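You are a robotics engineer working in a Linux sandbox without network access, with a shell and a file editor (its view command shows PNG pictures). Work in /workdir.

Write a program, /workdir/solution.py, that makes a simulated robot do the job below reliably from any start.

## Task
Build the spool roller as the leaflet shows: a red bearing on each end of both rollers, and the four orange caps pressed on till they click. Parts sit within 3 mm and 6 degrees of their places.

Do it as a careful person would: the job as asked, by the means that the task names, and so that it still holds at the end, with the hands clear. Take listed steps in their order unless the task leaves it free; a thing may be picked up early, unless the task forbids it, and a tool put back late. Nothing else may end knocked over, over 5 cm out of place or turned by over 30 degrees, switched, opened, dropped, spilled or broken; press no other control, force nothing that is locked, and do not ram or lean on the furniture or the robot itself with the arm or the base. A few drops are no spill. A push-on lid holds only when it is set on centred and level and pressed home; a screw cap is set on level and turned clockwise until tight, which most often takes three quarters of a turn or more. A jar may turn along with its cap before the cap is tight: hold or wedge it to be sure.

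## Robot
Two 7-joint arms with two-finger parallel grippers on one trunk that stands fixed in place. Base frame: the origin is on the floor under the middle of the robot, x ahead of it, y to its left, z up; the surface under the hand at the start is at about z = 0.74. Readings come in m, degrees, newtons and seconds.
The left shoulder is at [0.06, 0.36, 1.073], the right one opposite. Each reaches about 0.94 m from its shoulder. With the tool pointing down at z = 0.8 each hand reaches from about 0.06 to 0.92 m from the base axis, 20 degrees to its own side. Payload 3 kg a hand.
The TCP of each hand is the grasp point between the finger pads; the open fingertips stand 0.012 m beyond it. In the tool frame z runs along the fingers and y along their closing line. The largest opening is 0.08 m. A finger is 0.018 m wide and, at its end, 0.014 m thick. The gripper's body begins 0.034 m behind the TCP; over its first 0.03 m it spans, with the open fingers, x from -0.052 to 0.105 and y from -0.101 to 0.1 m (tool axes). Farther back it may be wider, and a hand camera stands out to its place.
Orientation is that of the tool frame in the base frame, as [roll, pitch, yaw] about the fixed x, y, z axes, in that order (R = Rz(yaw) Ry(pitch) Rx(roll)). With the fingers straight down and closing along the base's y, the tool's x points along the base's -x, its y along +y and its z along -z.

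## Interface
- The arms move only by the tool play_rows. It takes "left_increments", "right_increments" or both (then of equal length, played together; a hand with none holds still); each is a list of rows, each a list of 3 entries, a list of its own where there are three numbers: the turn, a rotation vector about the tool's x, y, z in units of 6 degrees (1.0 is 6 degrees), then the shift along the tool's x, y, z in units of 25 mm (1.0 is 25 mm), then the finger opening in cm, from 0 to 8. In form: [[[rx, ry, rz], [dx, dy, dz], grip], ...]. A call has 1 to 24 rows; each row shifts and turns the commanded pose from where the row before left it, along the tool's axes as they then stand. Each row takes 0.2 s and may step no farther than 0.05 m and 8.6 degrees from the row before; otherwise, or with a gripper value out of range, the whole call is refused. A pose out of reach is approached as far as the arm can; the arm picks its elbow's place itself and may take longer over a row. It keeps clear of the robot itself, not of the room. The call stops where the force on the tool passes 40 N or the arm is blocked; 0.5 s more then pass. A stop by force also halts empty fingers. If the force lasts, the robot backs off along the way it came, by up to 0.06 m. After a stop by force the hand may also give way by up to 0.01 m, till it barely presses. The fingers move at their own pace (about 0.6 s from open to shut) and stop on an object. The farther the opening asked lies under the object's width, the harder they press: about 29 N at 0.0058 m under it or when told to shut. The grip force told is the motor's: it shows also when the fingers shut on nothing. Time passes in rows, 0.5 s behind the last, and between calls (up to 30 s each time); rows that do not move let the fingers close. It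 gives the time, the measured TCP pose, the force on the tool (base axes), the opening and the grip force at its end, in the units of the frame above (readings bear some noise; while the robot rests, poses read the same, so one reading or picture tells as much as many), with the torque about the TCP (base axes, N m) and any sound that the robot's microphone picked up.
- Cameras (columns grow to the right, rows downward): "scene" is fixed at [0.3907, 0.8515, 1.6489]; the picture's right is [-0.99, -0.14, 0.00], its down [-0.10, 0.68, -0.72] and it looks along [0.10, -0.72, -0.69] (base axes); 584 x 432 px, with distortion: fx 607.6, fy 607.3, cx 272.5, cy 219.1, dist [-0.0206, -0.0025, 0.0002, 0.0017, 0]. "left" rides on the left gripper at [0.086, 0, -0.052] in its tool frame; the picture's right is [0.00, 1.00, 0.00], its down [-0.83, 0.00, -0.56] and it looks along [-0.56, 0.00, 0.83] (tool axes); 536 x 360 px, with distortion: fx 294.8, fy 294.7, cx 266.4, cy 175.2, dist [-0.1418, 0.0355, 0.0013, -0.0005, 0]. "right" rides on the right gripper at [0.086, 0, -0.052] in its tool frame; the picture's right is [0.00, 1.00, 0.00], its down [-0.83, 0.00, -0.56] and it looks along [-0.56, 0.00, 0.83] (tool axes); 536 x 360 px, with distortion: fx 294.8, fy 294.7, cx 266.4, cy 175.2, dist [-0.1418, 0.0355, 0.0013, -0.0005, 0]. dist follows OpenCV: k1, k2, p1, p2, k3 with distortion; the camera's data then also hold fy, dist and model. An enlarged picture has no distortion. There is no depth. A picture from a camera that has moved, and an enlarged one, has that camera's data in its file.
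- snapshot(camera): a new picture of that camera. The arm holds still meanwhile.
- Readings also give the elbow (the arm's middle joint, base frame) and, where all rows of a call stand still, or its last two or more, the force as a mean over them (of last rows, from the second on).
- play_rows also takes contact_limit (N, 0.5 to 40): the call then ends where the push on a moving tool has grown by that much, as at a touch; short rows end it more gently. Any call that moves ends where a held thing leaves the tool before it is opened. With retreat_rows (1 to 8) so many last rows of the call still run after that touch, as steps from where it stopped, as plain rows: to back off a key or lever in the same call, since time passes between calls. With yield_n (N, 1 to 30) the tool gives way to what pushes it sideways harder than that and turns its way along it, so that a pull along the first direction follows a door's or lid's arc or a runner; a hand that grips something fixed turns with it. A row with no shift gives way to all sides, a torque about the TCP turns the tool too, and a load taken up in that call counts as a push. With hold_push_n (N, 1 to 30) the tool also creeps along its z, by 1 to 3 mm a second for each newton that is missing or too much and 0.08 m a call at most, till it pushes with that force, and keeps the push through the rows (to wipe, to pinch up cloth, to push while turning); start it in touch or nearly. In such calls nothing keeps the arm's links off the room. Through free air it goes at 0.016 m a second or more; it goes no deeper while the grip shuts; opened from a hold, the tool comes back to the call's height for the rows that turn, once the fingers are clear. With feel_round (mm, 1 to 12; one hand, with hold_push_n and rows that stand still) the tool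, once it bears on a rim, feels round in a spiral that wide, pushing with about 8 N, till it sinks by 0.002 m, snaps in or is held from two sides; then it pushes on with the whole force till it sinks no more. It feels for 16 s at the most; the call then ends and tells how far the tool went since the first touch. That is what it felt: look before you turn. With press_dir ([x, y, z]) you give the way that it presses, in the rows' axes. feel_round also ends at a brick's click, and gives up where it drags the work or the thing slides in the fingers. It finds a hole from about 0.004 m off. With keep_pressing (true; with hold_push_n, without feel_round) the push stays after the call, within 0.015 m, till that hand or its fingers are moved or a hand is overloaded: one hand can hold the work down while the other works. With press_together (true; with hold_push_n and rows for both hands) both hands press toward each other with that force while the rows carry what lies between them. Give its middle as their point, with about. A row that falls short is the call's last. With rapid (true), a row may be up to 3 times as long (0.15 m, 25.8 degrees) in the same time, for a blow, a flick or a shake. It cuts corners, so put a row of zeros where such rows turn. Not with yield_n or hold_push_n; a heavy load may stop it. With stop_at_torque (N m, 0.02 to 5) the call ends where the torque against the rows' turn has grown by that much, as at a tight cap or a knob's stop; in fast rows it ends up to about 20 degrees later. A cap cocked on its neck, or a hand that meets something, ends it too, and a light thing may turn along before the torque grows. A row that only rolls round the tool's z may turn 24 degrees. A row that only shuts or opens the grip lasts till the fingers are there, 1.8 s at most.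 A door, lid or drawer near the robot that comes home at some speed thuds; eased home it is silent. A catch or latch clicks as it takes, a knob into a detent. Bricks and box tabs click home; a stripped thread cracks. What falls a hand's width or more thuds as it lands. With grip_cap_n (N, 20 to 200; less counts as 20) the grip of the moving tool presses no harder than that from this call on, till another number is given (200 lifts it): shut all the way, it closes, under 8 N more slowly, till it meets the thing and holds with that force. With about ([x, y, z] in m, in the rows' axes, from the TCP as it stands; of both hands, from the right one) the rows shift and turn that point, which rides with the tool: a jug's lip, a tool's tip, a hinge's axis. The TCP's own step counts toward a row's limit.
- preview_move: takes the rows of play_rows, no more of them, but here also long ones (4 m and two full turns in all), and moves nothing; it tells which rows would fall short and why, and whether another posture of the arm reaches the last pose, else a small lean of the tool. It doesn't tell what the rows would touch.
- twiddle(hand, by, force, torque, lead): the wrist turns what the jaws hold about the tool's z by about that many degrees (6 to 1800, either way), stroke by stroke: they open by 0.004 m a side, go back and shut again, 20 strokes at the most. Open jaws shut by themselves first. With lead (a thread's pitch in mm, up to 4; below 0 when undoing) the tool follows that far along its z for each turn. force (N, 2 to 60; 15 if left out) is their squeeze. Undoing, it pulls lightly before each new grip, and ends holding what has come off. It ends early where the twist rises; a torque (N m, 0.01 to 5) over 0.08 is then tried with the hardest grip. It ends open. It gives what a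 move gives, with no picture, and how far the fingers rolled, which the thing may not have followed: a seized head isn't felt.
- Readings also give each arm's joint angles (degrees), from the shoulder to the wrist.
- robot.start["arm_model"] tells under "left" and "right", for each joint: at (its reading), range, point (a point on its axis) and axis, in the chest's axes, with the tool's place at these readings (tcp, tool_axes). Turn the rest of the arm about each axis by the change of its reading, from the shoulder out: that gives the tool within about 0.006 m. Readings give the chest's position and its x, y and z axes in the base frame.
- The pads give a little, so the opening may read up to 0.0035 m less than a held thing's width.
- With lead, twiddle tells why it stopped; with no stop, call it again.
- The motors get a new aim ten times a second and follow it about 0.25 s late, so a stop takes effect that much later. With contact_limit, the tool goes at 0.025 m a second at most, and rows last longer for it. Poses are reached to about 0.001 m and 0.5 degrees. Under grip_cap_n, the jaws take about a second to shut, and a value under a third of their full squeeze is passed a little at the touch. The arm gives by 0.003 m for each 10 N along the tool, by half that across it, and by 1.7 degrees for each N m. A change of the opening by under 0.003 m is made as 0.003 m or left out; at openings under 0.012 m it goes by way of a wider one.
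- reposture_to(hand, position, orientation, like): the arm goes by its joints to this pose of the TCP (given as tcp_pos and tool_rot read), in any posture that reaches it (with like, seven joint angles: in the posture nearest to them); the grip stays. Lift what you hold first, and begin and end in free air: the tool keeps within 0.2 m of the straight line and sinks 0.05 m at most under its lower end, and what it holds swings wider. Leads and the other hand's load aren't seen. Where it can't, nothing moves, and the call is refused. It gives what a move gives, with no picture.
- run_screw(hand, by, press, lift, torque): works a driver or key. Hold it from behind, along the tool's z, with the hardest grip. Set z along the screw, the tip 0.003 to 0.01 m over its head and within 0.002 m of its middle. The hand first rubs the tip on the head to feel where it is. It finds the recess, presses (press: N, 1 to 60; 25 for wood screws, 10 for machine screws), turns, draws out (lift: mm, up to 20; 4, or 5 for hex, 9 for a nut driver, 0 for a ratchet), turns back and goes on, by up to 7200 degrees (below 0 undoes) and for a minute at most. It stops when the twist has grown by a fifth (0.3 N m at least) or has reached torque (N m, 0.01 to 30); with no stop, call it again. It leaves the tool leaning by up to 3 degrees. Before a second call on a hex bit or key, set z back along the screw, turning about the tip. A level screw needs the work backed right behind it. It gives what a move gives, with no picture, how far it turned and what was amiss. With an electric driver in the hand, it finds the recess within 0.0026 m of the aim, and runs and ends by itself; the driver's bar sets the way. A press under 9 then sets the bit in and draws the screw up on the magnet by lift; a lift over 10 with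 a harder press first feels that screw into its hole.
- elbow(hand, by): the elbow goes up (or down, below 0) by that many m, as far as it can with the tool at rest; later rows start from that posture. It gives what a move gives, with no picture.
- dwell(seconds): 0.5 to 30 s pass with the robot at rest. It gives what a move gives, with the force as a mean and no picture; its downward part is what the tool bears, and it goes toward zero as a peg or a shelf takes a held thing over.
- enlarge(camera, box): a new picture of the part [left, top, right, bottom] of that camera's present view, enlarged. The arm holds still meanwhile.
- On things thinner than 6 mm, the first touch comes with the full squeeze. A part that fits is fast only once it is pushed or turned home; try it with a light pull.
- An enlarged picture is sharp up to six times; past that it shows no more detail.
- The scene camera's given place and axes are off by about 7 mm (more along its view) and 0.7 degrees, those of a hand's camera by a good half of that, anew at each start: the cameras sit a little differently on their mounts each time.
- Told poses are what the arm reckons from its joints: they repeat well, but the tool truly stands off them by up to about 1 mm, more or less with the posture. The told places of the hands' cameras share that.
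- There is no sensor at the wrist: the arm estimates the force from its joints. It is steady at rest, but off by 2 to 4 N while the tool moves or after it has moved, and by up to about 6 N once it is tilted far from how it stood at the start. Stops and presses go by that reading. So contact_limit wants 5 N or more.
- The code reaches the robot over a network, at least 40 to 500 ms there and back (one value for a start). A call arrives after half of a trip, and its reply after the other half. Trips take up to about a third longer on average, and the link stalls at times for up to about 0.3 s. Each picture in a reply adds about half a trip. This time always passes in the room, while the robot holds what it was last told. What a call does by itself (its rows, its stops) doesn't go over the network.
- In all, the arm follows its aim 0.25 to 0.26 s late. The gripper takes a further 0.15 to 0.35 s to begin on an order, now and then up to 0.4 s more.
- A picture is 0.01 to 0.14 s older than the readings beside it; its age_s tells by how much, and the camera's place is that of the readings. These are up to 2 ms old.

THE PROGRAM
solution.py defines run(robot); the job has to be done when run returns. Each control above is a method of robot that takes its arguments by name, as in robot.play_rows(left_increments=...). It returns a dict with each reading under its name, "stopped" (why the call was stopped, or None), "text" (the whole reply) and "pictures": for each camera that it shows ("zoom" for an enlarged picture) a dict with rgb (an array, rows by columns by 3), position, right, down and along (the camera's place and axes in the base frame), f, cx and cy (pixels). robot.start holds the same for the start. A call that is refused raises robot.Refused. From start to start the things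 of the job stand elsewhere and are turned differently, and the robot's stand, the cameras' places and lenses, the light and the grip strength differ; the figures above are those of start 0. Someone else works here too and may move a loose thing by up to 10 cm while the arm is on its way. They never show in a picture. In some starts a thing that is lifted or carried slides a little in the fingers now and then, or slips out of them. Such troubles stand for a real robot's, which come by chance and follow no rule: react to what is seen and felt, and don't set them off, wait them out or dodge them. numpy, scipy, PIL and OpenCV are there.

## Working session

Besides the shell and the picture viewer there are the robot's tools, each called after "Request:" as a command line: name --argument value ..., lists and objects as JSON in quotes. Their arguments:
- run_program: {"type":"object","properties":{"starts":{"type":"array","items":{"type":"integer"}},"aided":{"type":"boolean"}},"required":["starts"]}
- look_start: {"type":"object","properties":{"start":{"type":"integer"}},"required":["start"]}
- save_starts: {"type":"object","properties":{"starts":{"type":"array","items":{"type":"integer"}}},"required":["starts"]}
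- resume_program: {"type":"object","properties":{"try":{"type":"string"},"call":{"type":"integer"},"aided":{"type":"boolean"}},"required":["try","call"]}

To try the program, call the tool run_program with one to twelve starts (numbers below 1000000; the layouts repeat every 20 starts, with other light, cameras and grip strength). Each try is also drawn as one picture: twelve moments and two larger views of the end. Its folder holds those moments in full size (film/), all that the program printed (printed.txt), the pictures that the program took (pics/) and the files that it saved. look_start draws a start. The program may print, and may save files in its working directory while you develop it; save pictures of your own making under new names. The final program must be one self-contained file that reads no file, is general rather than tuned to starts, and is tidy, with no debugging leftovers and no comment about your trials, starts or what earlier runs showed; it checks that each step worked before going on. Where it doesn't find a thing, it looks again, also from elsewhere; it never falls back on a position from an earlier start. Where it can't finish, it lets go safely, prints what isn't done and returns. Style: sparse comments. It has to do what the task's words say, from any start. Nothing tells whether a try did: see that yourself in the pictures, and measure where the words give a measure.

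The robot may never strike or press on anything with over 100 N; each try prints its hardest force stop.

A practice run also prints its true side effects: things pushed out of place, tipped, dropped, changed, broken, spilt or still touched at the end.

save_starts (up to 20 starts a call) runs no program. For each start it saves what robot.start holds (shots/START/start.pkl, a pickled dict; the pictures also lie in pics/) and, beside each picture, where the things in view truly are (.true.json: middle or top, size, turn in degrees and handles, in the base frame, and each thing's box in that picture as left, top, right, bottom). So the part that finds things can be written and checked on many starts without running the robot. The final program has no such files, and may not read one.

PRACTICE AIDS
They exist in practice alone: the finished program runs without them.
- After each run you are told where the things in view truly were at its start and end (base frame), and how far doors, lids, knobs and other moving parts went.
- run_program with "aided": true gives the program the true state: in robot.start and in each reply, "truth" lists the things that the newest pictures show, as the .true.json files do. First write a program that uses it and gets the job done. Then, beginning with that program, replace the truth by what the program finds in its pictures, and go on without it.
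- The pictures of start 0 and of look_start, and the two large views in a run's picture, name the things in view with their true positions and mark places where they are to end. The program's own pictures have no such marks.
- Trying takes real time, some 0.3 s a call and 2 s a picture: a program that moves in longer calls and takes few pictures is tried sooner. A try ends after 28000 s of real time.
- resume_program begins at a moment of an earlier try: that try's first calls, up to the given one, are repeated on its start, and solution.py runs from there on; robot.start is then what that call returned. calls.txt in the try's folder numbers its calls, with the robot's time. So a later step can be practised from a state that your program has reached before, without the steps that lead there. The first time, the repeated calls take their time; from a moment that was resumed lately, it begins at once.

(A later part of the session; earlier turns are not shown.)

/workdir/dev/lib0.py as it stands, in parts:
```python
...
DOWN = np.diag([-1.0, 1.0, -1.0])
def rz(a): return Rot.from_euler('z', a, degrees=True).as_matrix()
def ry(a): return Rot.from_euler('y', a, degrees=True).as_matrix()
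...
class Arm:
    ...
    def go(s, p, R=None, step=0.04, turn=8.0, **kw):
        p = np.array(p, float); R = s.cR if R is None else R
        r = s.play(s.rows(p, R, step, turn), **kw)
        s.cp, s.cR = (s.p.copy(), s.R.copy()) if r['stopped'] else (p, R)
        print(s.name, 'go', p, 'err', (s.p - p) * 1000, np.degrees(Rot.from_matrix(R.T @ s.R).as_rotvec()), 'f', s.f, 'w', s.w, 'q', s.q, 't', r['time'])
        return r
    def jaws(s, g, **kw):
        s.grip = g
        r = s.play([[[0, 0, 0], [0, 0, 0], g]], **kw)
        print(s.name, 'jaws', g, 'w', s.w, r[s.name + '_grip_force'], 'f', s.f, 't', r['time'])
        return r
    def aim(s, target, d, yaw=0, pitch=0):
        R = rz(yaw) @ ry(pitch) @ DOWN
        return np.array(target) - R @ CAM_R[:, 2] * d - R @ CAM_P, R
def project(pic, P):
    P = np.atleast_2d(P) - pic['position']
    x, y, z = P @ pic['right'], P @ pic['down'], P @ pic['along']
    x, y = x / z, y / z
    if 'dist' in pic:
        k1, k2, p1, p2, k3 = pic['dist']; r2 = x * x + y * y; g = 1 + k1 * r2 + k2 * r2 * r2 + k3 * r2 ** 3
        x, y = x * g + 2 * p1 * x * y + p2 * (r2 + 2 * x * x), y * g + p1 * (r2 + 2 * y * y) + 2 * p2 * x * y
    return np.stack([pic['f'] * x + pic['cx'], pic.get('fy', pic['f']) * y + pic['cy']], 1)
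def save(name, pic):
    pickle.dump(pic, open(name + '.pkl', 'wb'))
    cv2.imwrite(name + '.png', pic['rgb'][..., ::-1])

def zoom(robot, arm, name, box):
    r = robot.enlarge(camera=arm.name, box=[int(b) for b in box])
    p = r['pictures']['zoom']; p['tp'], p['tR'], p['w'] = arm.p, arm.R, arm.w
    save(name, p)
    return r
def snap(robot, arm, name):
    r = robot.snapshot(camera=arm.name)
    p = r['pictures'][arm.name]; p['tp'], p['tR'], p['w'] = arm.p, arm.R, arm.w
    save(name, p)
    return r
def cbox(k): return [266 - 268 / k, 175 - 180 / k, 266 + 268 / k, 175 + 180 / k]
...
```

```bash
cd /workdir/runs/004_start0; sed -n 14,44p printed.txt | cut -c1-150; cat > /workdir/dev/mont.py <<'EOF'
import sys, os, numpy as np
from PIL import Image
out, cols, *fs = sys.argv[1:]
cols=int(cols); g=float(os.environ.get('G',1)); sc=float(os.environ.get('S',1))
ims=[Image.open(f).convert('RGB') for f in fs]
ims=[i.resize((int(i.width*sc),int(i.height*sc)),Image.LANCZOS) if sc!=1 else i for i in ims]
w=max(i.width for i in ims); h=max(i.height for i in ims)
W=Image.new('RGB',(w*cols,h*((len(ims)+cols-1)//cols)))
for k,i in enumerate(ims): W.paste(i,((k%cols)*w,(k//cols)*h))
if g!=1: W=Image.fromarray((255*(np.asarray(W)/255.)**g).astype('uint8'))
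W.save(out)
EOF
G=0.55 python3 ../../dev/mont.py /workdir/pics/m.png 3 s0.png s1.png s2.png s3.png s4.png c0.png c1.png c2.png p1.png p2.png p3.png p4.png
```

```text
right go [ 0.54   -0.1811  0.8493] err [-0.1    -0.2387 -0.0258] [-0.0847 -0.1    -0.1812] f [0.6 0.  1. ] w 0.08 q [-49.7, 35.3, 60.2, 139.0, -15.0, 
right go [ 0.54   -0.1389  0.8534] err [-0.4   -0.028 -0.168] [-0.0001 -0.1    -0.1   ] f [0.2 0.4 0.7] w 0.08 q [-18.0, 23.8, 41.0, 130.7, -28.0, 34.
right go [ 0.55 -0.13  0.84] err [ 0.  -0.7 -0.4] [-0.0002 -0.1    -0.2   ] f [1.2 0.7 0.4] w 0.08 q [-15.2, 27.4, 38.6, 127.6, -30.6, 34.2, -44.0] t 
[ 0.5499 -0.1306  0.8397] [-180.0, 0.1, -89.8] [-15.2, 27.3, 38.7, 127.7, -30.6, 34.1, -44.0]
[ 0.5499 -0.1306  0.8397] [-180.0, 0.1, -89.8] [-15.2, 27.3, 38.7, 127.7, -30.6, 34.1, -44.0]
[ 0.5502 -0.1313  0.8396] [-180.0, 0.1, -89.8] [-15.4, 27.3, 38.7, 127.8, -30.5, 34.1, -44.1]
[ 0.5502 -0.1313  0.8396] [-180.0, 0.1, -89.8] [-15.4, 27.3, 38.6, 127.8, -30.5, 34.1, -44.1]
[ 0.5502 -0.1313  0.8396] [-180.0, 0.1, -89.8] [-15.4, 27.3, 38.6, 127.8, -30.5, 34.1, -44.1]
[ 0.5502 -0.1313  0.8396] [-180.0, 0.1, -89.8] [-15.4, 27.3, 38.6, 127.8, -30.5, 34.1, -44.1]
[ 0.5503 -0.1322  0.8396] [-180.0, 0.1, -89.8] [-15.5, 27.2, 38.6, 127.8, -30.5, 34.0, -44.2]
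[ 0.5503 -0.1322  0.8396] [-180.0, 0.1, -89.8] [-15.5, 27.2, 38.6, 127.8, -30.5, 34.1, -44.2]
[ 0.5503 -0.1322  0.8396] [-180.0, 0.1, -89.8] [-15.5, 27.2, 38.6, 127.8, -30.5, 34.1, -44.2]
[ 0.5503 -0.1331  0.8395] [-180.0, 0.1, -89.8] [-15.6, 27.2, 38.6, 127.9, -30.5, 34.0, -44.3]
[ 0.5503 -0.1331  0.8395] [-180.0, 0.1, -89.8] [-15.6, 27.2, 38.6, 127.9, -30.5, 34.0, -44.3]
[ 0.5503 -0.1331  0.8395] [-180.0, 0.1, -89.8] [-15.6, 27.2, 38.6, 127.9, -30.5, 34.0, -44.3]
[ 0.5494 -0.1335  0.8395] [-180.0, 0.1, -89.8] [-15.6, 27.1, 38.7, 128.1, -30.5, 33.9, -44.3]
[ 0.5494 -0.1335  0.8395] [-180.0, 0.1, -89.8] [-15.6, 27.1, 38.7, 128.1, -30.5, 33.9, -44.3]
[ 0.5494 -0.1335  0.8395] [-180.0, 0.1, -89.8] [-15.6, 27.1, 38.7, 128.1, -30.5, 33.9, -44.3]
[ 0.5483 -0.1336  0.8395] [-180.0, 0.1, -89.8] [-15.7, 26.9, 38.7, 128.3, -30.5, 33.8, -44.3]
[ 0.5484 -0.1336  0.8396] [-180.0, 0.1, -89.8] [-15.7, 27.0, 38.7, 128.3, -30.4, 33.8, -44.3]
[ 0.5483 -0.1336  0.8396] [-180.0, 0.1, -89.8] [-15.7, 27.0, 38.7, 128.3, -30.4, 33.8, -44.3]
[ 0.5484 -0.1336  0.8396] [-180.0, 0.1, -89.8] [-15.7, 27.0, 38.7, 128.3, -30.4, 33.8, -44.3]
[ 0.5473 -0.1338  0.8396] [-180.0, 0.1, -89.8] [-15.7, 26.8, 38.8, 128.5, -30.4, 33.7, -44.2]
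[ 0.5474 -0.1338  0.8396] [-180.0, 0.1, -89.8] [-15.7, 26.8, 38.8, 128.5, -30.4, 33.7, -44.2]
[ 0.5474 -0.1338  0.8396] [-180.0, 0.1, -89.8] [-15.7, 26.8, 38.8, 128.5, -30.4, 33.7, -44.2]
[ 0.5463 -0.134   0.8396] [-180.0, 0.1, -89.8] [-15.8, 26.7, 38.8, 128.7, -30.4, 33.6, -44.2]
[ 0.5464 -0.134   0.8397] [-180.0, 0.1, -89.8] [-15.8, 26.7, 38.8, 128.7, -30.4, 33.6, -44.2]
[ 0.5464 -0.134   0.8397] [-180.0, 0.1, -89.8] [-15.8, 26.7, 38.8, 128.7, -30.4, 33.6, -44.2]
[ 0.5464 -0.134   0.8397] [-180.0, 0.1, -89.8] [-15.8, 26.7, 38.8, 128.7, -30.4, 33.6, -44.2]
[ 0.5465 -0.1339  0.8385] [-180.0, 0.1, -89.8] [-15.7, 26.9, 38.7, 128.7, -30.5, 33.5, -44.1]
[ 0.5465 -0.1339  0.8387] [-180.0, 0.1, -89.8] [-15.7, 26.8, 38.7, 128.7, -30.5, 33.5, -44.1]
```

View /workdir/pics/m.png

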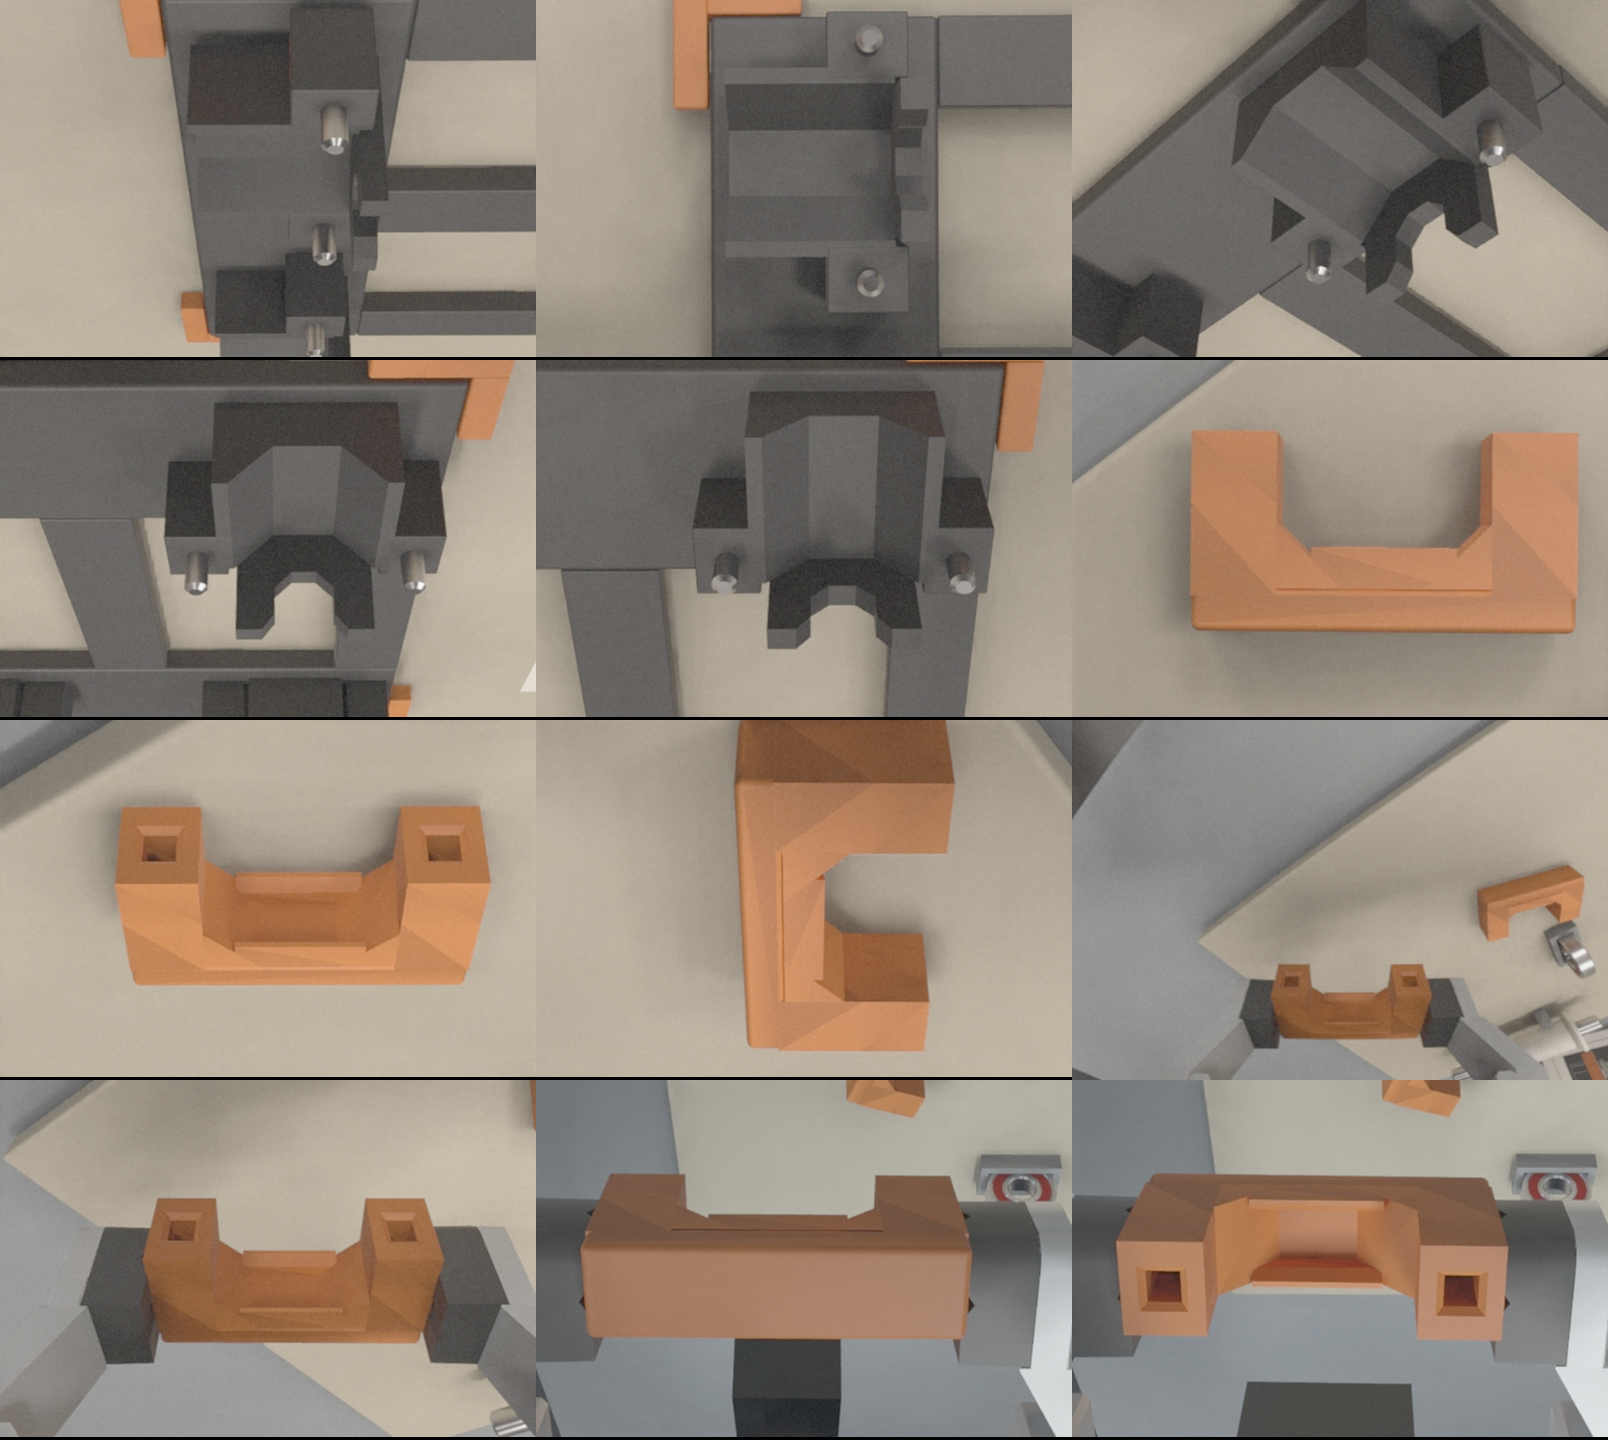

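```bash
cd /workdir/runs/004_start0; G=0.6 S=1.5 python3 ../../dev/mont.py /workdir/pics/m.png 2 f1.png f4.png f0.png f3.png
```

```text
(no output)
```

View /workdir/pics/m.png

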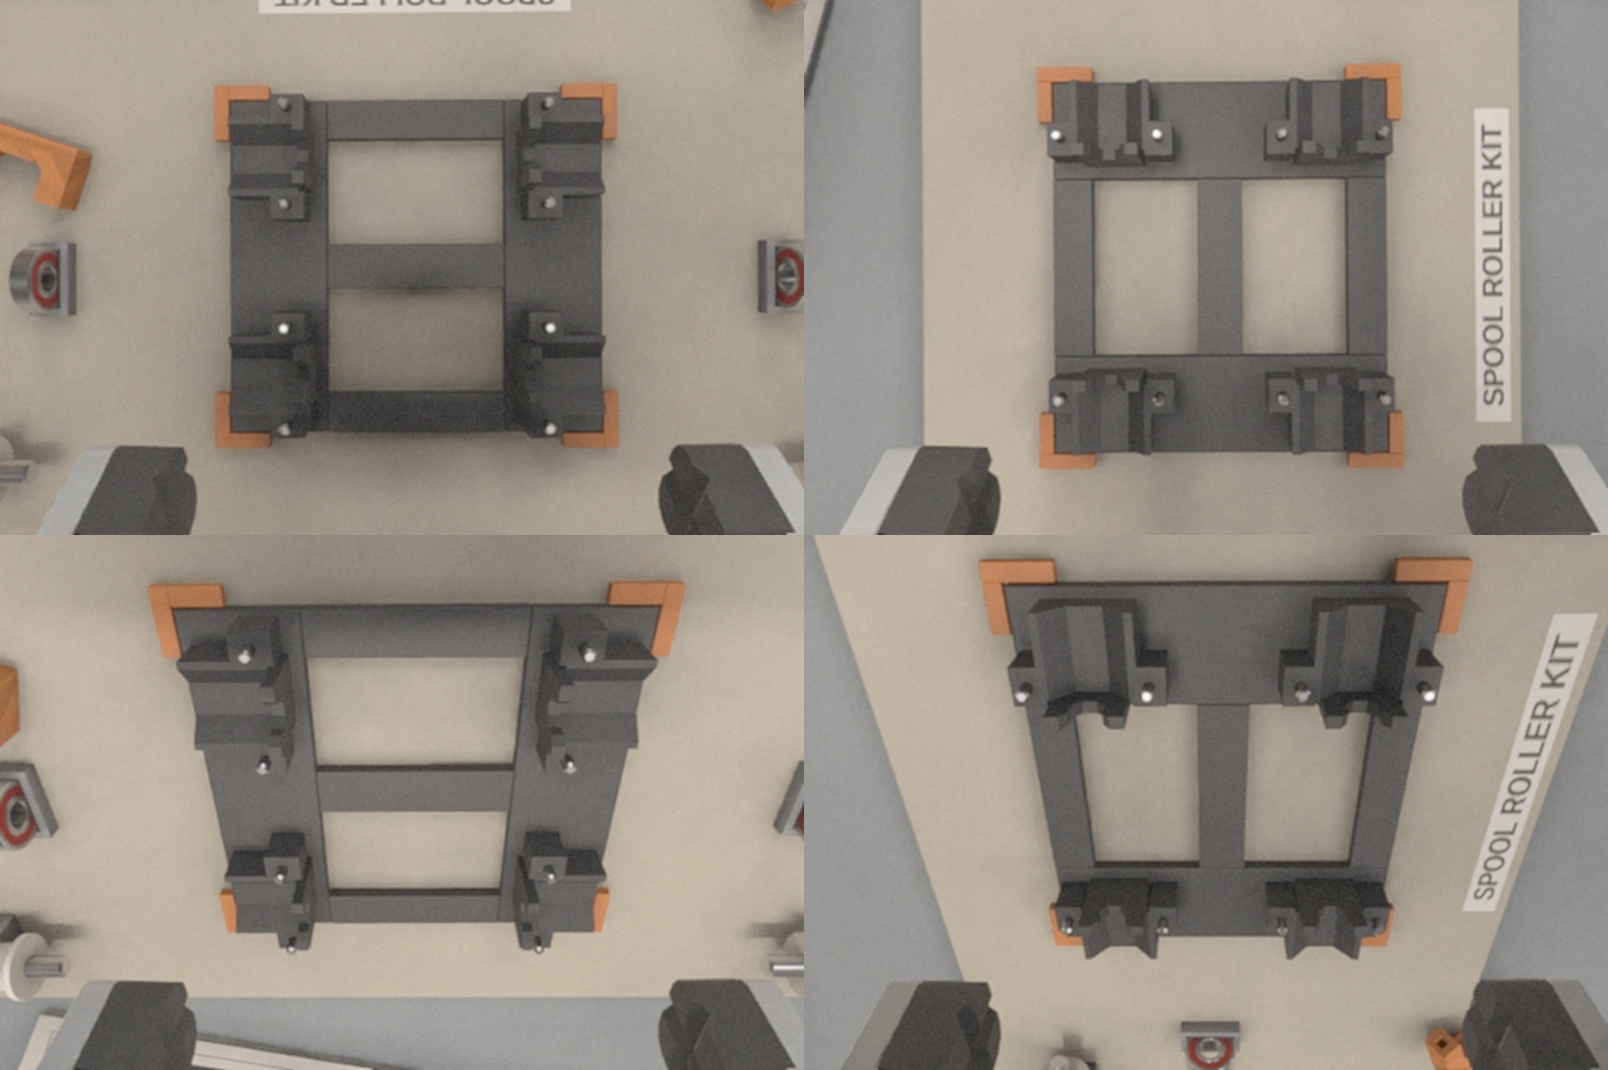

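```bash
cd /workdir; cat > dev/geo.py <<'EOF'
import numpy as np, cv2, pickle
from scipy.spatial.transform import Rotation as Rot
from scipy.optimize import least_squares
from scipy.ndimage import map_coordinates, gaussian_filter1d
np.set_printoptions(precision=3, suppress=True, linewidth=160)
def load(f): return pickle.load(open(f,'rb'))
def campose(pic, d=np.zeros(6)):
    R = np.stack([pic['right'], pic['down'], pic['along']], 1)
    R = Rot.from_matrix(R).as_matrix()
    return R @ Rot.from_rotvec(np.radians(d[3:])).as_matrix(), pic['position']*1000 + R @ d[:3]
def proj(pic, cam, X):
    Y = (X - cam[1]) @ cam[0]
    return Y[..., :2] / Y[..., 2:] * pic['f'] + [pic['cx'], pic['cy']]
def ray(pic, cam, uv):
    v = cam[0] @ np.array([(uv[0]-pic['cx'])/pic['f'], (uv[1]-pic['cy'])/pic['f'], 1]); return v/np.linalg.norm(v)
def box(x0,x1,y0,y1,z0,z1): return np.array([[x,y,z] for x in (x0,x1) for y in (y0,y1) for z in (z0,z1)],float)
def outline(pic, cam, parts, hide=(), gap=4):
    P=[proj(pic,cam,v) for v in list(parts)+list(hide)]
    H=[cv2.convexHull(p.astype(np.float32),returnPoints=False)[:,0] for p in P]
    out=[]
    for k in range(len(parts)):
        h=H[k]; c=P[k][h].mean(0)
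        for a,b in zip(h,np.roll(h,-1)):
            e=P[k][b]-P[k][a]; L=np.linalg.norm(e)
            if L<6: continue
            n=np.array([e[1],-e[0]])/L
            if n@(P[k][a]-c)<0: n=-n
            for t in np.arange(3,L-2.9,gap)/L:
                out.append((k,a,b,t,*n,*(P[k][a]+t*e)))
    o=np.array(out); ok=np.ones(len(o),bool)
    m=np.zeros(pic['rgb'].shape[:2],np.uint8)
    for p,h in zip(P,H): cv2.fillConvexPoly(m,np.round(p[h]*16).astype(np.int32),1,8,4)
    for d in (2,5):
        q=np.round(o[:,6:8]+d*o[:,4:6]).astype(int)
        ins=(q[:,0]>8)&(q[:,1]>8)&(q[:,0]<m.shape[1]-8)&(q[:,1]<m.shape[0]-8)
        ok&=ins; ok[ins]&=m[q[ins,1],q[ins,0]]==0
    return o[ok]
def edges(score,o,reach,thr):
    s=np.arange(-reach-2,reach+2.01,0.5)
    tang=np.stack([-o[:,5],o[:,4]],1)
    v=0
    for w in (-1,0,1):
        q=o[:,None,6:8]+s[None,:,None]*o[:,None,4:6]+w*tang[:,None]
        v=v+map_coordinates(score,[q[...,1],q[...,0]],order=1,mode='nearest')/3
    g=-gaussian_filter1d(v,1.6,axis=1,order=1)*2
    i=g[:,4:-4].argmax(1)+4; r=np.arange(len(o))
    a,b,c=g[r,i-1],g[r,i],g[r,i+1]
    off=s[i]+0.5*np.clip(0.5*(a-c)/np.minimum(a-2*b+c,-1e-9),-1,1)
    return off,b>thr
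def pts(parts,o):
    V=np.concatenate(parts); st=np.cumsum([0]+[len(p) for p in parts])
    k=st[o[:,0].astype(int)]
    return V[k+o[:,1].astype(int)]*(1-o[:,3:4])+V[k+o[:,2].astype(int)]*o[:,3:4]
EOF
cat > dev/cal1.py <<'EOF'
from geo import *
pics=[load(f'../runs/004_start0/f{k}.pkl') for k in range(9)]
def model(g):
    h,wy,x1,x2,X,Y=g
    parts=[box(-X,X,s*wy,s*Y,0,h) for s in (-1,1)]+[box(s*x2,s*X,-wy,wy,0,h) for s in (-1,1)]+[box(-x1,x1,-wy,wy,0,h)]
    hide=[box(sx*17,sx*68,sy*41,sy*59,0,35) for sx in (-1,1) for sy in (-1,1)]+[box(sx*26,sx*59,sy*41,sy*75,0,23) for sx in (-1,1) for sy in (-1,1)]+[box(sx*51,sx*75,sy*59,sy*83,0,6) for sx in (-1,1) for sy in (-1,1)]
    return parts,hide
def world(x,parts):
    R=Rot.from_euler('z',x[9],degrees=True).as_matrix()
    return [p@R.T+x[6:9] for p in parts]
x=np.r_[np.zeros(6),580,-80,752,0,5,36,9,52,68,76]
for reach in (14,8,4,3):
    obs=[]
    for p in pics:
        a,h=model(x[10:]); cam=campose(p,x[:6])
        o=outline(p,cam,world(x,a),world(x,h))
        off,ok=edges(-p['rgb'].mean(2),o,reach,6)
        obs.append((o[ok],o[ok,6:8]+off[ok,None]*o[ok,4:6]))
    def res(x):
        a=world(x,model(x[10:])[0])
        return [((proj(p,campose(p,x[:6]),pts(a,o))-m)*o[:,4:6]).sum(1) for p,(o,m) in zip(pics,obs)]
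    x=least_squares(lambda x:np.concatenate(res(x)),x,loss='soft_l1',f_scale=0.4,x_scale='jac').x
    print(x,[ (len(r),round(float(np.median(abs(r))),2)) for r in res(x)])
np.save('cal0.npy',x)
for k,p in enumerate(pics):
    o,m=obs[k]; a=world(x,model(x[10:])[0])
    cam=campose(p,x[:6])
    s=least_squares(lambda d:((proj(p,cam,pts(a,o)+d)-m)*o[:,4:6]).sum(1),np.zeros(3),loss='soft_l1',f_scale=.4)
    print(k,s.x,np.median(abs(s.fun)))
EOF
cd dev; python3 cal1.py
```

```text
[ -2.037   1.008  -1.843   0.009  -0.576   1.056 580.009 -78.925 751.509  -0.991   4.787  36.272   9.159  52.104  68.263  76.229] [(300, 0.22), (242, 0.13), (306, 0.18), (244, 0.11), (288, 0.21), (211, 0.19), (311, 0.18), (294, 0.16), (253, 0.34)]
[ -2.024   1.048  -2.007   0.017  -0.58    1.122 580.011 -78.929 751.499  -1.07    4.793  36.297   9.168  52.144  68.316  76.285] [(309, 0.21), (245, 0.14), (316, 0.18), (250, 0.11), (286, 0.23), (207, 0.19), (320, 0.19), (302, 0.16), (259, 0.34)]
[ -2.008   1.054  -2.004   0.018  -0.583   1.124 580.012 -78.93  751.499  -1.071   4.795  36.296   9.167  52.143  68.313  76.284] [(309, 0.21), (245, 0.14), (316, 0.18), (251, 0.11), (285, 0.23), (208, 0.19), (320, 0.19), (303, 0.16), (259, 0.34)]
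[ -2.012   1.055  -1.983   0.019  -0.583   1.124 580.011 -78.93  751.5    -1.071   4.793  36.293   9.166  52.138  68.308  76.277] [(308, 0.21), (245, 0.15), (317, 0.18), (251, 0.11), (285, 0.23), (208, 0.2), (320, 0.19), (303, 0.16), (259, 0.34)]
0 [ 0.097 -0.304 -0.131] 0.13453244551130888
1 [-0.055 -0.058  0.108] 0.11388514171095106
2 [-0.172  0.04   0.172] 0.10861733821604114
3 [0.101 0.002 0.107] 0.10484261839137721
4 [-0.136  0.155 -0.191] 0.14215567819671704
5 [ 0.396  0.056 -0.437] 0.13817107622319802
6 [ 0.107 -0.015  0.056] 0.11484933924837071
7 [ 0.033  0.167 -0.102] 0.07705473930628147
8 [-0.18  -0.509  0.037] 0.2719957937819717
```

```bash
cd /workdir/dev; cat > cal2.py <<'EOF'
from geo import *
import sys
pics=[load(f'../runs/004_start0/f{k}.pkl') for k in range(9)]+[load(f'../runs/004_start0/s{k}.pkl') for k in range(5)]+[load(f'../runs/002_start0/a{k}.pkl') for k in (1,2,3,4)]
def model(g):
    h=g[0]; wy,x1,x2,X,Y=36,9,52,68,76
    parts=[box(-X,X,s*wy,s*Y,0,h) for s in (-1,1)]+[box(s*x2,s*X,-wy,wy,0,h) for s in (-1,1)]+[box(-x1,x1,-wy,wy,0,h)]
    hide=[box(sx*17,sx*68,sy*41,sy*59,0,35) for sx in (-1,1) for sy in (-1,1)]+[box(sx*26,sx*59,sy*41,sy*75,0,23) for sx in (-1,1) for sy in (-1,1)]+[box(sx*51,sx*75,sy*59,sy*83,0,6) for sx in (-1,1) for sy in (-1,1)]
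    return parts,hide
def world(x,parts):
    R=Rot.from_euler('z',x[9],degrees=True).as_matrix()
    return [p@R.T+x[6:9] for p in parts]
for wy in (0,100):
  x=np.load('cal0.npy')[:11]
  for reach in (8,4,3):
    obs=[]
    for p in pics:
        a,h=model(x[10:]); cam=campose(p,x[:6])
        o=outline(p,cam,world(x,a),world(x,h))
        off,ok=edges(-p['rgb'].mean(2),o,reach*p['f']/450,4)
        obs.append((o[ok],o[ok,6:8]+off[ok,None]*o[ok,4:6]))
    def res(x):
        a=world(x,model(x[10:])[0])
        return [((proj(p,campose(p,x[:6]),pts(a,o))-m)*o[:,4:6]).sum(1)*450/p['f'] for p,(o,m) in zip(pics,obs)]
    x=least_squares(lambda x:np.concatenate(res(x)+[[x[9]*wy*10]]),x,loss='soft_l1',f_scale=0.4,x_scale='jac').x
  print(x,[ round(float(np.median(abs(r))),2) for r in res(x)])
  np.save(f'cal{wy+1}.npy',x)
  for k,p in enumerate(pics):
    o,m=obs[k]; a=world(x,model(x[10:])[0])
    cam=campose(p,x[:6])
    s=least_squares(lambda d:((proj(p,cam,(pts(a,o)-x[6:9])@Rot.from_rotvec(np.radians(d[3:])).as_matrix().T+x[6:9]+d[:3])-m)*o[:,4:6]).sum(1),np.zeros(6),loss='soft_l1',f_scale=.4)
    if wy==0: print(k,s.x,np.median(abs(s.fun)))
EOF
python3 cal2.py; cd ..; python3 -c "
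import json
for s in range(20):
    for t in json.load(open(f'shots/{s}/pics/000_scene.true.json'))['things']:
        if 'frame' in t['name'] or 'board' in t['name']: print(s,t['yaw'],t['centre'],end=' | ')
"
```

```text
[ -3.408   1.589  -1.32    0.108  -0.235   0.043 580.033 -78.968 751.517   0.089   5.308] [0.28, 0.21, 0.23, 0.49, 0.53, 0.19, 0.18, 0.22, 0.45, 0.59, 0.16, 0.2, 0.41, 0.22, 0.45, 0.61, 0.52, 0.23]
0 [ 0.185 -0.445 -0.365 -0.09  -0.078 -0.023] 0.19035190120806567
1 [-0.08   0.117  0.275  0.135 -0.537 -0.023] 0.17204278500322
2 [-0.138 -0.009  0.239  0.175  0.156 -0.048] 0.14628636086069569
3 [ 0.265  0.151  0.018  0.106  0.034 -0.028] 0.13011018821129708
4 [-0.317  0.216 -0.095  0.179 -0.046  0.005] 0.23240509586196775
5 [ 0.119  0.154 -0.345  0.031 -0.019  0.046] 0.1426610096190235
6 [-0.015 -0.051  0.115 -0.077  0.174  0.035] 0.14525489027655492
7 [ 0.067  0.23  -0.08  -0.003 -0.055  0.012] 0.11019452073610886
8 [-0.123 -0.6   -0.176 -0.133 -0.059  0.053] 0.29524254164655117
9 [-1.826 -0.175  1.244  0.079  0.241  0.503] 0.5568010030090642
10 [ 0.061  0.17   0.466  1.113 -0.131  0.002] 0.09917954191054684
11 [-1.135  0.754 -0.274  0.982  2.134  0.928] 0.10224967986513533
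12 [-0.295 -1.697  1.063 -0.275 -1.044 -0.52 ] 0.3645171308868611
13 [-0.156 -0.852  0.331 -0.695 -0.577 -0.089] 0.17639187575170479
14 [ 0.306 -0.112 -0.131 -0.085 -0.121  0.043] 0.34568147499191304
15 [ 0.382 -0.341 -0.383 -0.062 -0.248  0.012] 0.17738460612482043
16 [ 0.217 -0.645 -0.84  -1.209  0.522  0.109] 0.17850477811556686
17 [-0.006  0.285  0.324  0.594  0.494 -0.02 ] 0.10235850684489362
[ -3.202   1.45   -1.268   0.082  -0.284   0.098 580.037 -78.973 751.484   0.      5.305] [0.29, 0.21, 0.25, 0.46, 0.5, 0.19, 0.18, 0.21, 0.44, 0.67, 0.18, 0.16, 0.33, 0.22, 0.46, 0.55, 0.61, 0.18]
0 -90.0 [0.58, -0.08, 0.769] | 0 -90.0 [0.58, -0.08, 0.753] | 1 -90.0 [0.43, -0.13, 0.769] | 1 -90.0 [0.43, -0.13, 0.753] | 2 -90.0 [0.48, -0.03, 0.769] | 2 -90.0 [0.48, -0.03, 0.753] | 3 -90.0 [0.43, -0.08, 0.769] | 3 -90.0 [0.43, -0.08, 0.753] | 4 -90.0 [0.53, 0.07, 0.769] | 4 -90.0 [0.53, 0.07, 0.753] | 5 -90.0 [0.53, -0.08, 0.769] | 5 -90.0 [0.53, -0.08, 0.753] | 6 -90.0 [0.58, -0.03, 0.769] | 6 -90.0 [0.58, -0.03, 0.753] | 7 -90.0 [0.48, -0.13, 0.769] | 7 -90.0 [0.48, -0.13, 0.753] | 8 -90.0 [0.48, 0.02, 0.769] | 8 -90.0 [0.48, 0.02, 0.753] | 9 -90.0 [0.48, -0.03, 0.769] | 9 -90.0 [0.48, -0.03, 0.753] | 10 -90.0 [0.58, -0.08, 0.769] | 10 -90.0 [0.58, -0.08, 0.753] | 11 -90.0 [0.48, 0.07, 0.769] | 11 -90.0 [0.48, 0.07, 0.753] | 12 -90.0 [0.58, -0.08, 0.769] | 12 -90.0 [0.58, -0.08, 0.753] | 13 -90.0 [0.53, 0.07, 0.769] | 13 -90.0 [0.53, 0.07, 0.753] | 14 -90.0 [0.48, -0.08, 0.769] | 14 -90.0 [0.48, -0.08, 0.753] | 15 -90.0 [0.43, -0.03, 0.769] | 15 -90.0 [0.43, -0.03, 0.753] | 16 -90.0 [0.53, -0.08, 0.769] | 16 -90.0 [0.53, -0.08, 0.753] | 17 -90.0 [0.48, -0.03, 0.769] | 17 -90.0 [0.48, -0.03, 0.753] | 18 -90.0 [0.48, -0.08, 0.769] | 18 -90.0 [0.48, -0.08, 0.753] | 19 -90.0 [0.43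, 0.02, 0.769] | 19 -90.0 [0.43, 0.02, 0.753] | 
```

```bash
cd /workdir/dev; cat > tri.py <<'EOF'
from geo import *
x=np.load('cal101.npy')
P={k:load(f'../runs/004_start0/s{k}.pkl') for k in range(5)}
def tri(name,obs):
    A=np.zeros((3,3)); b=np.zeros(3); rs=[]
    for k,uv in obs.items():
        c=campose(P[k],x[:6]); r=ray(P[k],c,uv); M=np.eye(3)-np.outer(r,r); A+=M; b+=M@c[1]; rs.append((M,c[1]))
    X=np.linalg.solve(A,b); print(name,X-x[6:9],[round(float(np.linalg.norm(M@(X-c))),2) for M,c in rs])
tri('pin outer',{0:(335,147),1:(333,39),3:(415,226),4:(427,223),2:(423,158)})
tri('pin inner',{0:(324,259),1:(334,283),3:(196,227),4:(188,224),2:(247,273)})
tri('post outer, out',{0:(291,91),1:(291,13),3:(444,177),4:(457,167)})
tri('post outer, in',{0:(377,91),1:(371,12),3:(435,211),4:(451,231)})
tri('post inner, out',{1:(292,311),3:(165,177),4:(157,168)})
tri('post inner, in',{1:(372,311),3:(167,212),4:(161,232)})
tri('trough top outer',{0:(188,124),1:(189,68),3:(404,122),4:(409,76)})
tri('trough top inner',{1:(190,255),3:(211,123),4:(209,77)})
tri('flat a',{1:(192,130),3:(344,86),4:(343,56)})
tri('flat b',{1:(193,196),3:(268,86),4:(272,56)})
tri('wall top a',{1:(365,77),3:(374,268),4:(385,268)})
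tri('wall top a in',{1:(391,77),3:(371,277),4:(383,287)})
tri('wall top a2',{1:(365,100),3:(345,268),4:(355,268)})
tri('wall top b',{1:(365,245),3:(237,270),4:(232,269)})
tri('wall top b2',{1:(365,223),3:(264,270),4:(261,269)})
tri('notch a',{1:(362,148),3:(319,212),4:(323,227)})
tri('notch b',{1:(362,175),3:(288,212),4:(292,227)})
tri('stop',{1:(139,107),3:(489,78),4:(497,89)})
tri('stop2',{1:(171,107),3:(459,79),4:(465,90)})
P={k:load(f'../runs/004_start0/c{k}.pkl') for k in range(3)}
x[6:9]=[486,-315,751.5]
EOF
python3 tri.py; cd ../runs/004_start0; G=0.7 S=1.5 python3 ../../dev/mont.py /workdir/pics/m.png 2 c0.png p4.png ../002_start0/a7.png ../002_start0/a8.png; python3 -c "
import pickle
for f in ['c0','p4','../002_start0/a7','../002_start0/a8']:
    p=pickle.load(open(f+'.pkl','rb')); print(p['f'],p['cx'],p['cy'],p['position'])"
```

```text
pin outer [-60.717 -49.353  27.993] [0.39, 0.25, 0.22, 0.41, 0.15]
pin inner [-23.356 -49.394  27.933] [0.4, 0.2, 0.05, 0.19, 0.31]
post outer, out [-65.634 -55.731  21.675] [0.05, 0.25, 0.23, 0.44]
post outer, in [-65.791 -43.065  21.556] [0.27, 0.3, 0.18, 0.47]
post inner, out [-18.286 -55.648  21.491] [0.12, 0.15, 0.23]
post inner, in [-17.896 -42.869  21.233] [0.27, 0.43, 0.19]
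trough top outer [-56.976 -71.868  21.482] [0.28, 0.12, 0.08, 0.43]
trough top inner [-27.13  -71.873  21.423] [0.16, 0.2, 0.28]
flat a [-47.663 -71.991  14.611] [0.24, 0.3, 0.17]
flat b [-36.319 -71.893  14.464] [0.2, 0.44, 0.33]
wall top a [-54.04  -44.932  33.451] [0.14, 0.17, 0.22]
wall top a in [-53.944 -41.08   33.372] [0.19, 0.24, 0.19]
wall top a2 [-49.7   -44.927  33.465] [1.04, 0.76, 0.38]
wall top b [-30.063 -45.076  33.849] [0.62, 0.33, 0.37]
wall top b2 [-34.181 -45.092  33.896] [1.51, 0.84, 0.71]
notch a [-44.584 -44.473  22.18 ] [0.53, 0.22, 0.38]
notch b [-39.62  -44.472  22.165] [0.2, 0.39, 0.27]
stop [-62.516 -78.736  24.521] [11.95, 7.72, 8.77]
stop2 [-60.515 -74.149  19.541] [9.62, 5.94, 6.82]
1156.8 269.4 179.5 [ 0.4849 -0.3145  0.9065]
1156.8 269.4 179.5 [0.5003 0.0305 1.0347]
1159.3 269.4 179.5 [ 0.5523 -0.3993  0.9053]
563.4 268.5 179.4 [ 0.5537 -0.2838  0.9228]
```

View /workdir/pics/m.png

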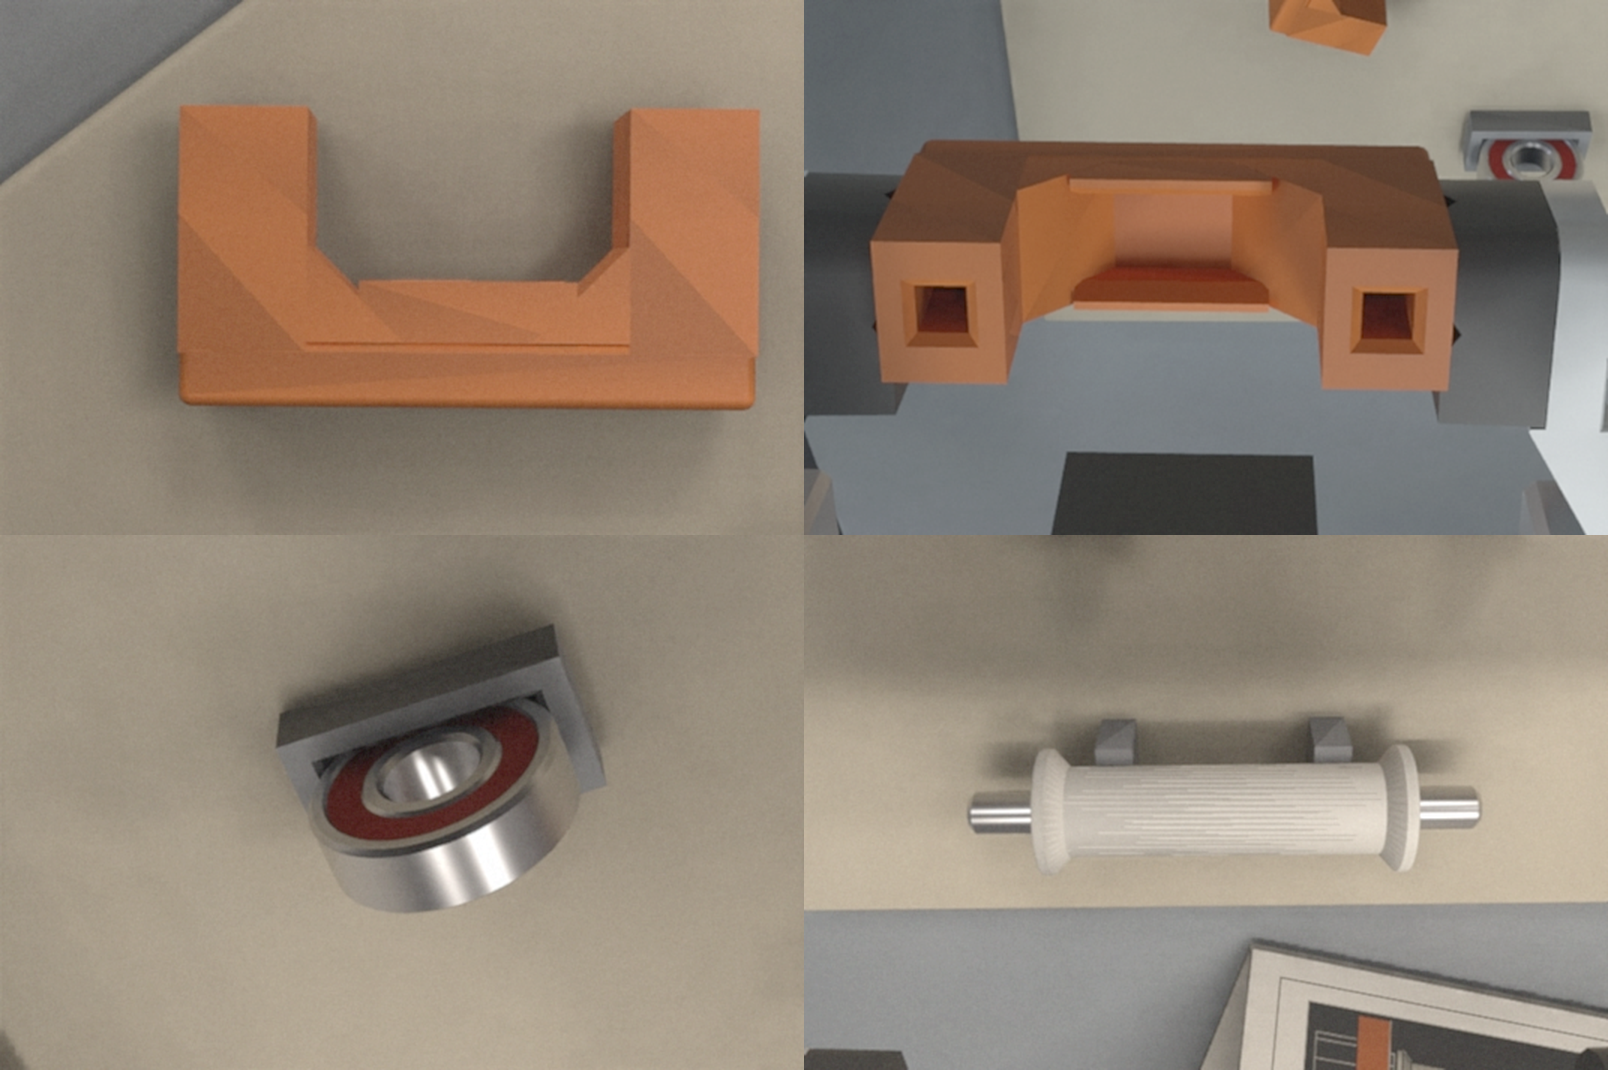

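```bash
cd /workdir; python3 - <<'EOF'
s=open('dev/lib0.py').read()
s=s.replace("""        print(s.name, 'go', p,""","""        ex = {k: v for k, v in r.items() if not k.startswith(('left_', 'right_', 'chest', 'truth', 'pictures', 'text', 'time', 'stopped')) and 'joints allow' not in k}
        if ex: print(ex)
        print(s.name, 'go', p,""")
s=s.replace("'q', s.q, 't'","'t'")
s=s.replace("""    def jaws(""","""    def fine(s, p, R=None):
        p = np.array(p, float); R = s.cR if R is None else R
        s.go(p + [0, 0, 0.006], R)
        for i in range(3):
            s.go(p, R)
            e = s.p - p; s.cp = s.cp + e; s.cR = s.R
            if np.linalg.norm(e) < 0.00035: break
            s.go(p + [0, 0, 0.006], R)
    def jaws(""")
s+='''
def truth(r, key):
    print([(t['centre'], t['yaw'], t['tilt']) for t in r.get('truth', []) if key in t['name']])
'''
open('dev/lib0.py','w').write(s)
EOF
cat > dev/exp4.py <<'EOF'
def run(robot):
    L, R = Arm(robot, 'left'), Arm(robot, 'right')
    K = np.array([0.58, -0.079, 0.7515])
    k = lambda *a: K + np.array(a) / 1000
    L.go([0.45, 0.4, 1.1])
    r = robot.preview_move(right_increments=[[[0,0,-15],[0,0,0],8],[[0,0,-15],[0,0,0],8],[[0,0,-15],[0,0,0],8],[[0,0,-15],[0,0,0],8]]); print(r)
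    r = robot.preview_move(right_increments=[[[0,0,0],[12,0,12],8]]); print(r)
    r = robot.preview_move(right_increments=[[[0,0,0],[1,0,1],8]]); print(r)
    G = rz(90) @ DOWN
    T = ry(-12) @ G
    up = T @ [0, 0, -1]
    R.grip = 3.2
    R.go(k(80, -205, 19) + up * 0.07, T)
    R.fine(k(80, -205, 19) + up * 0.02, T)
    R.go(k(80, -205, 19) + up * 0.004, T)
    R.jaws(0)
    R.go(k(80, -205, 75), T)
    R.go(k(-42, 0, 75), G)
    R.fine(k(-42, 0, 60), G)
    snap(robot, R, 'r0')
    R.go(k(-42, 0, 29), G, step=0.004, contact_limit=6)
    snap(robot, R, 'r1')
    R.jaws(3.2)
    R.go(k(-42, 0, 80), G)
    truth(snap(robot, R, 'r2'), 'roller')
    R.grip = 3.8
    R.go(k(5, -155, 80), G)
    R.fine(k(5, -155, 40), G)
    snap(robot, R, 'b0')
    R.go(k(5, -155, 21), G)
    R.jaws(0)
    R.go(k(5, -155, 60), G)
    R.go(k(-42, -70, 60), G)
    R.fine(k(-42, -70, 50), G)
    snap(robot, R, 'b1')
    R.go(k(-42, -70, 35.5), G, step=0.004, contact_limit=6)
    R.go(k(-42, -61.5, 35.5), G, step=0.002, contact_limit=10)
    snap(robot, R, 'b2')
    R.jaws(3.2)
    R.go(k(-42, -78, 37), G)
    R.jaws(1.3)
    truth(snap(robot, R, 'b3'), 'ball')
    r = R.go(k(-42, -58, 35.5), G, step=0.002, contact_limit=20)
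    print(r['text'])
    truth(snap(robot, R, 'b4'), 'ball')
    R.go(k(-42, -75, 37), G)
    R.go(k(-42, -75, 80), G)
    R.jaws(8)
    R.go(*R.aim(k(-42, -50, 28), 0.16, 0, 34))
    truth(zoom(robot, R, 'b5', cbox(3)), 'r')
EOF
cat dev/lib0.py dev/exp4.py > solution.py
```

```text
(no output)
```

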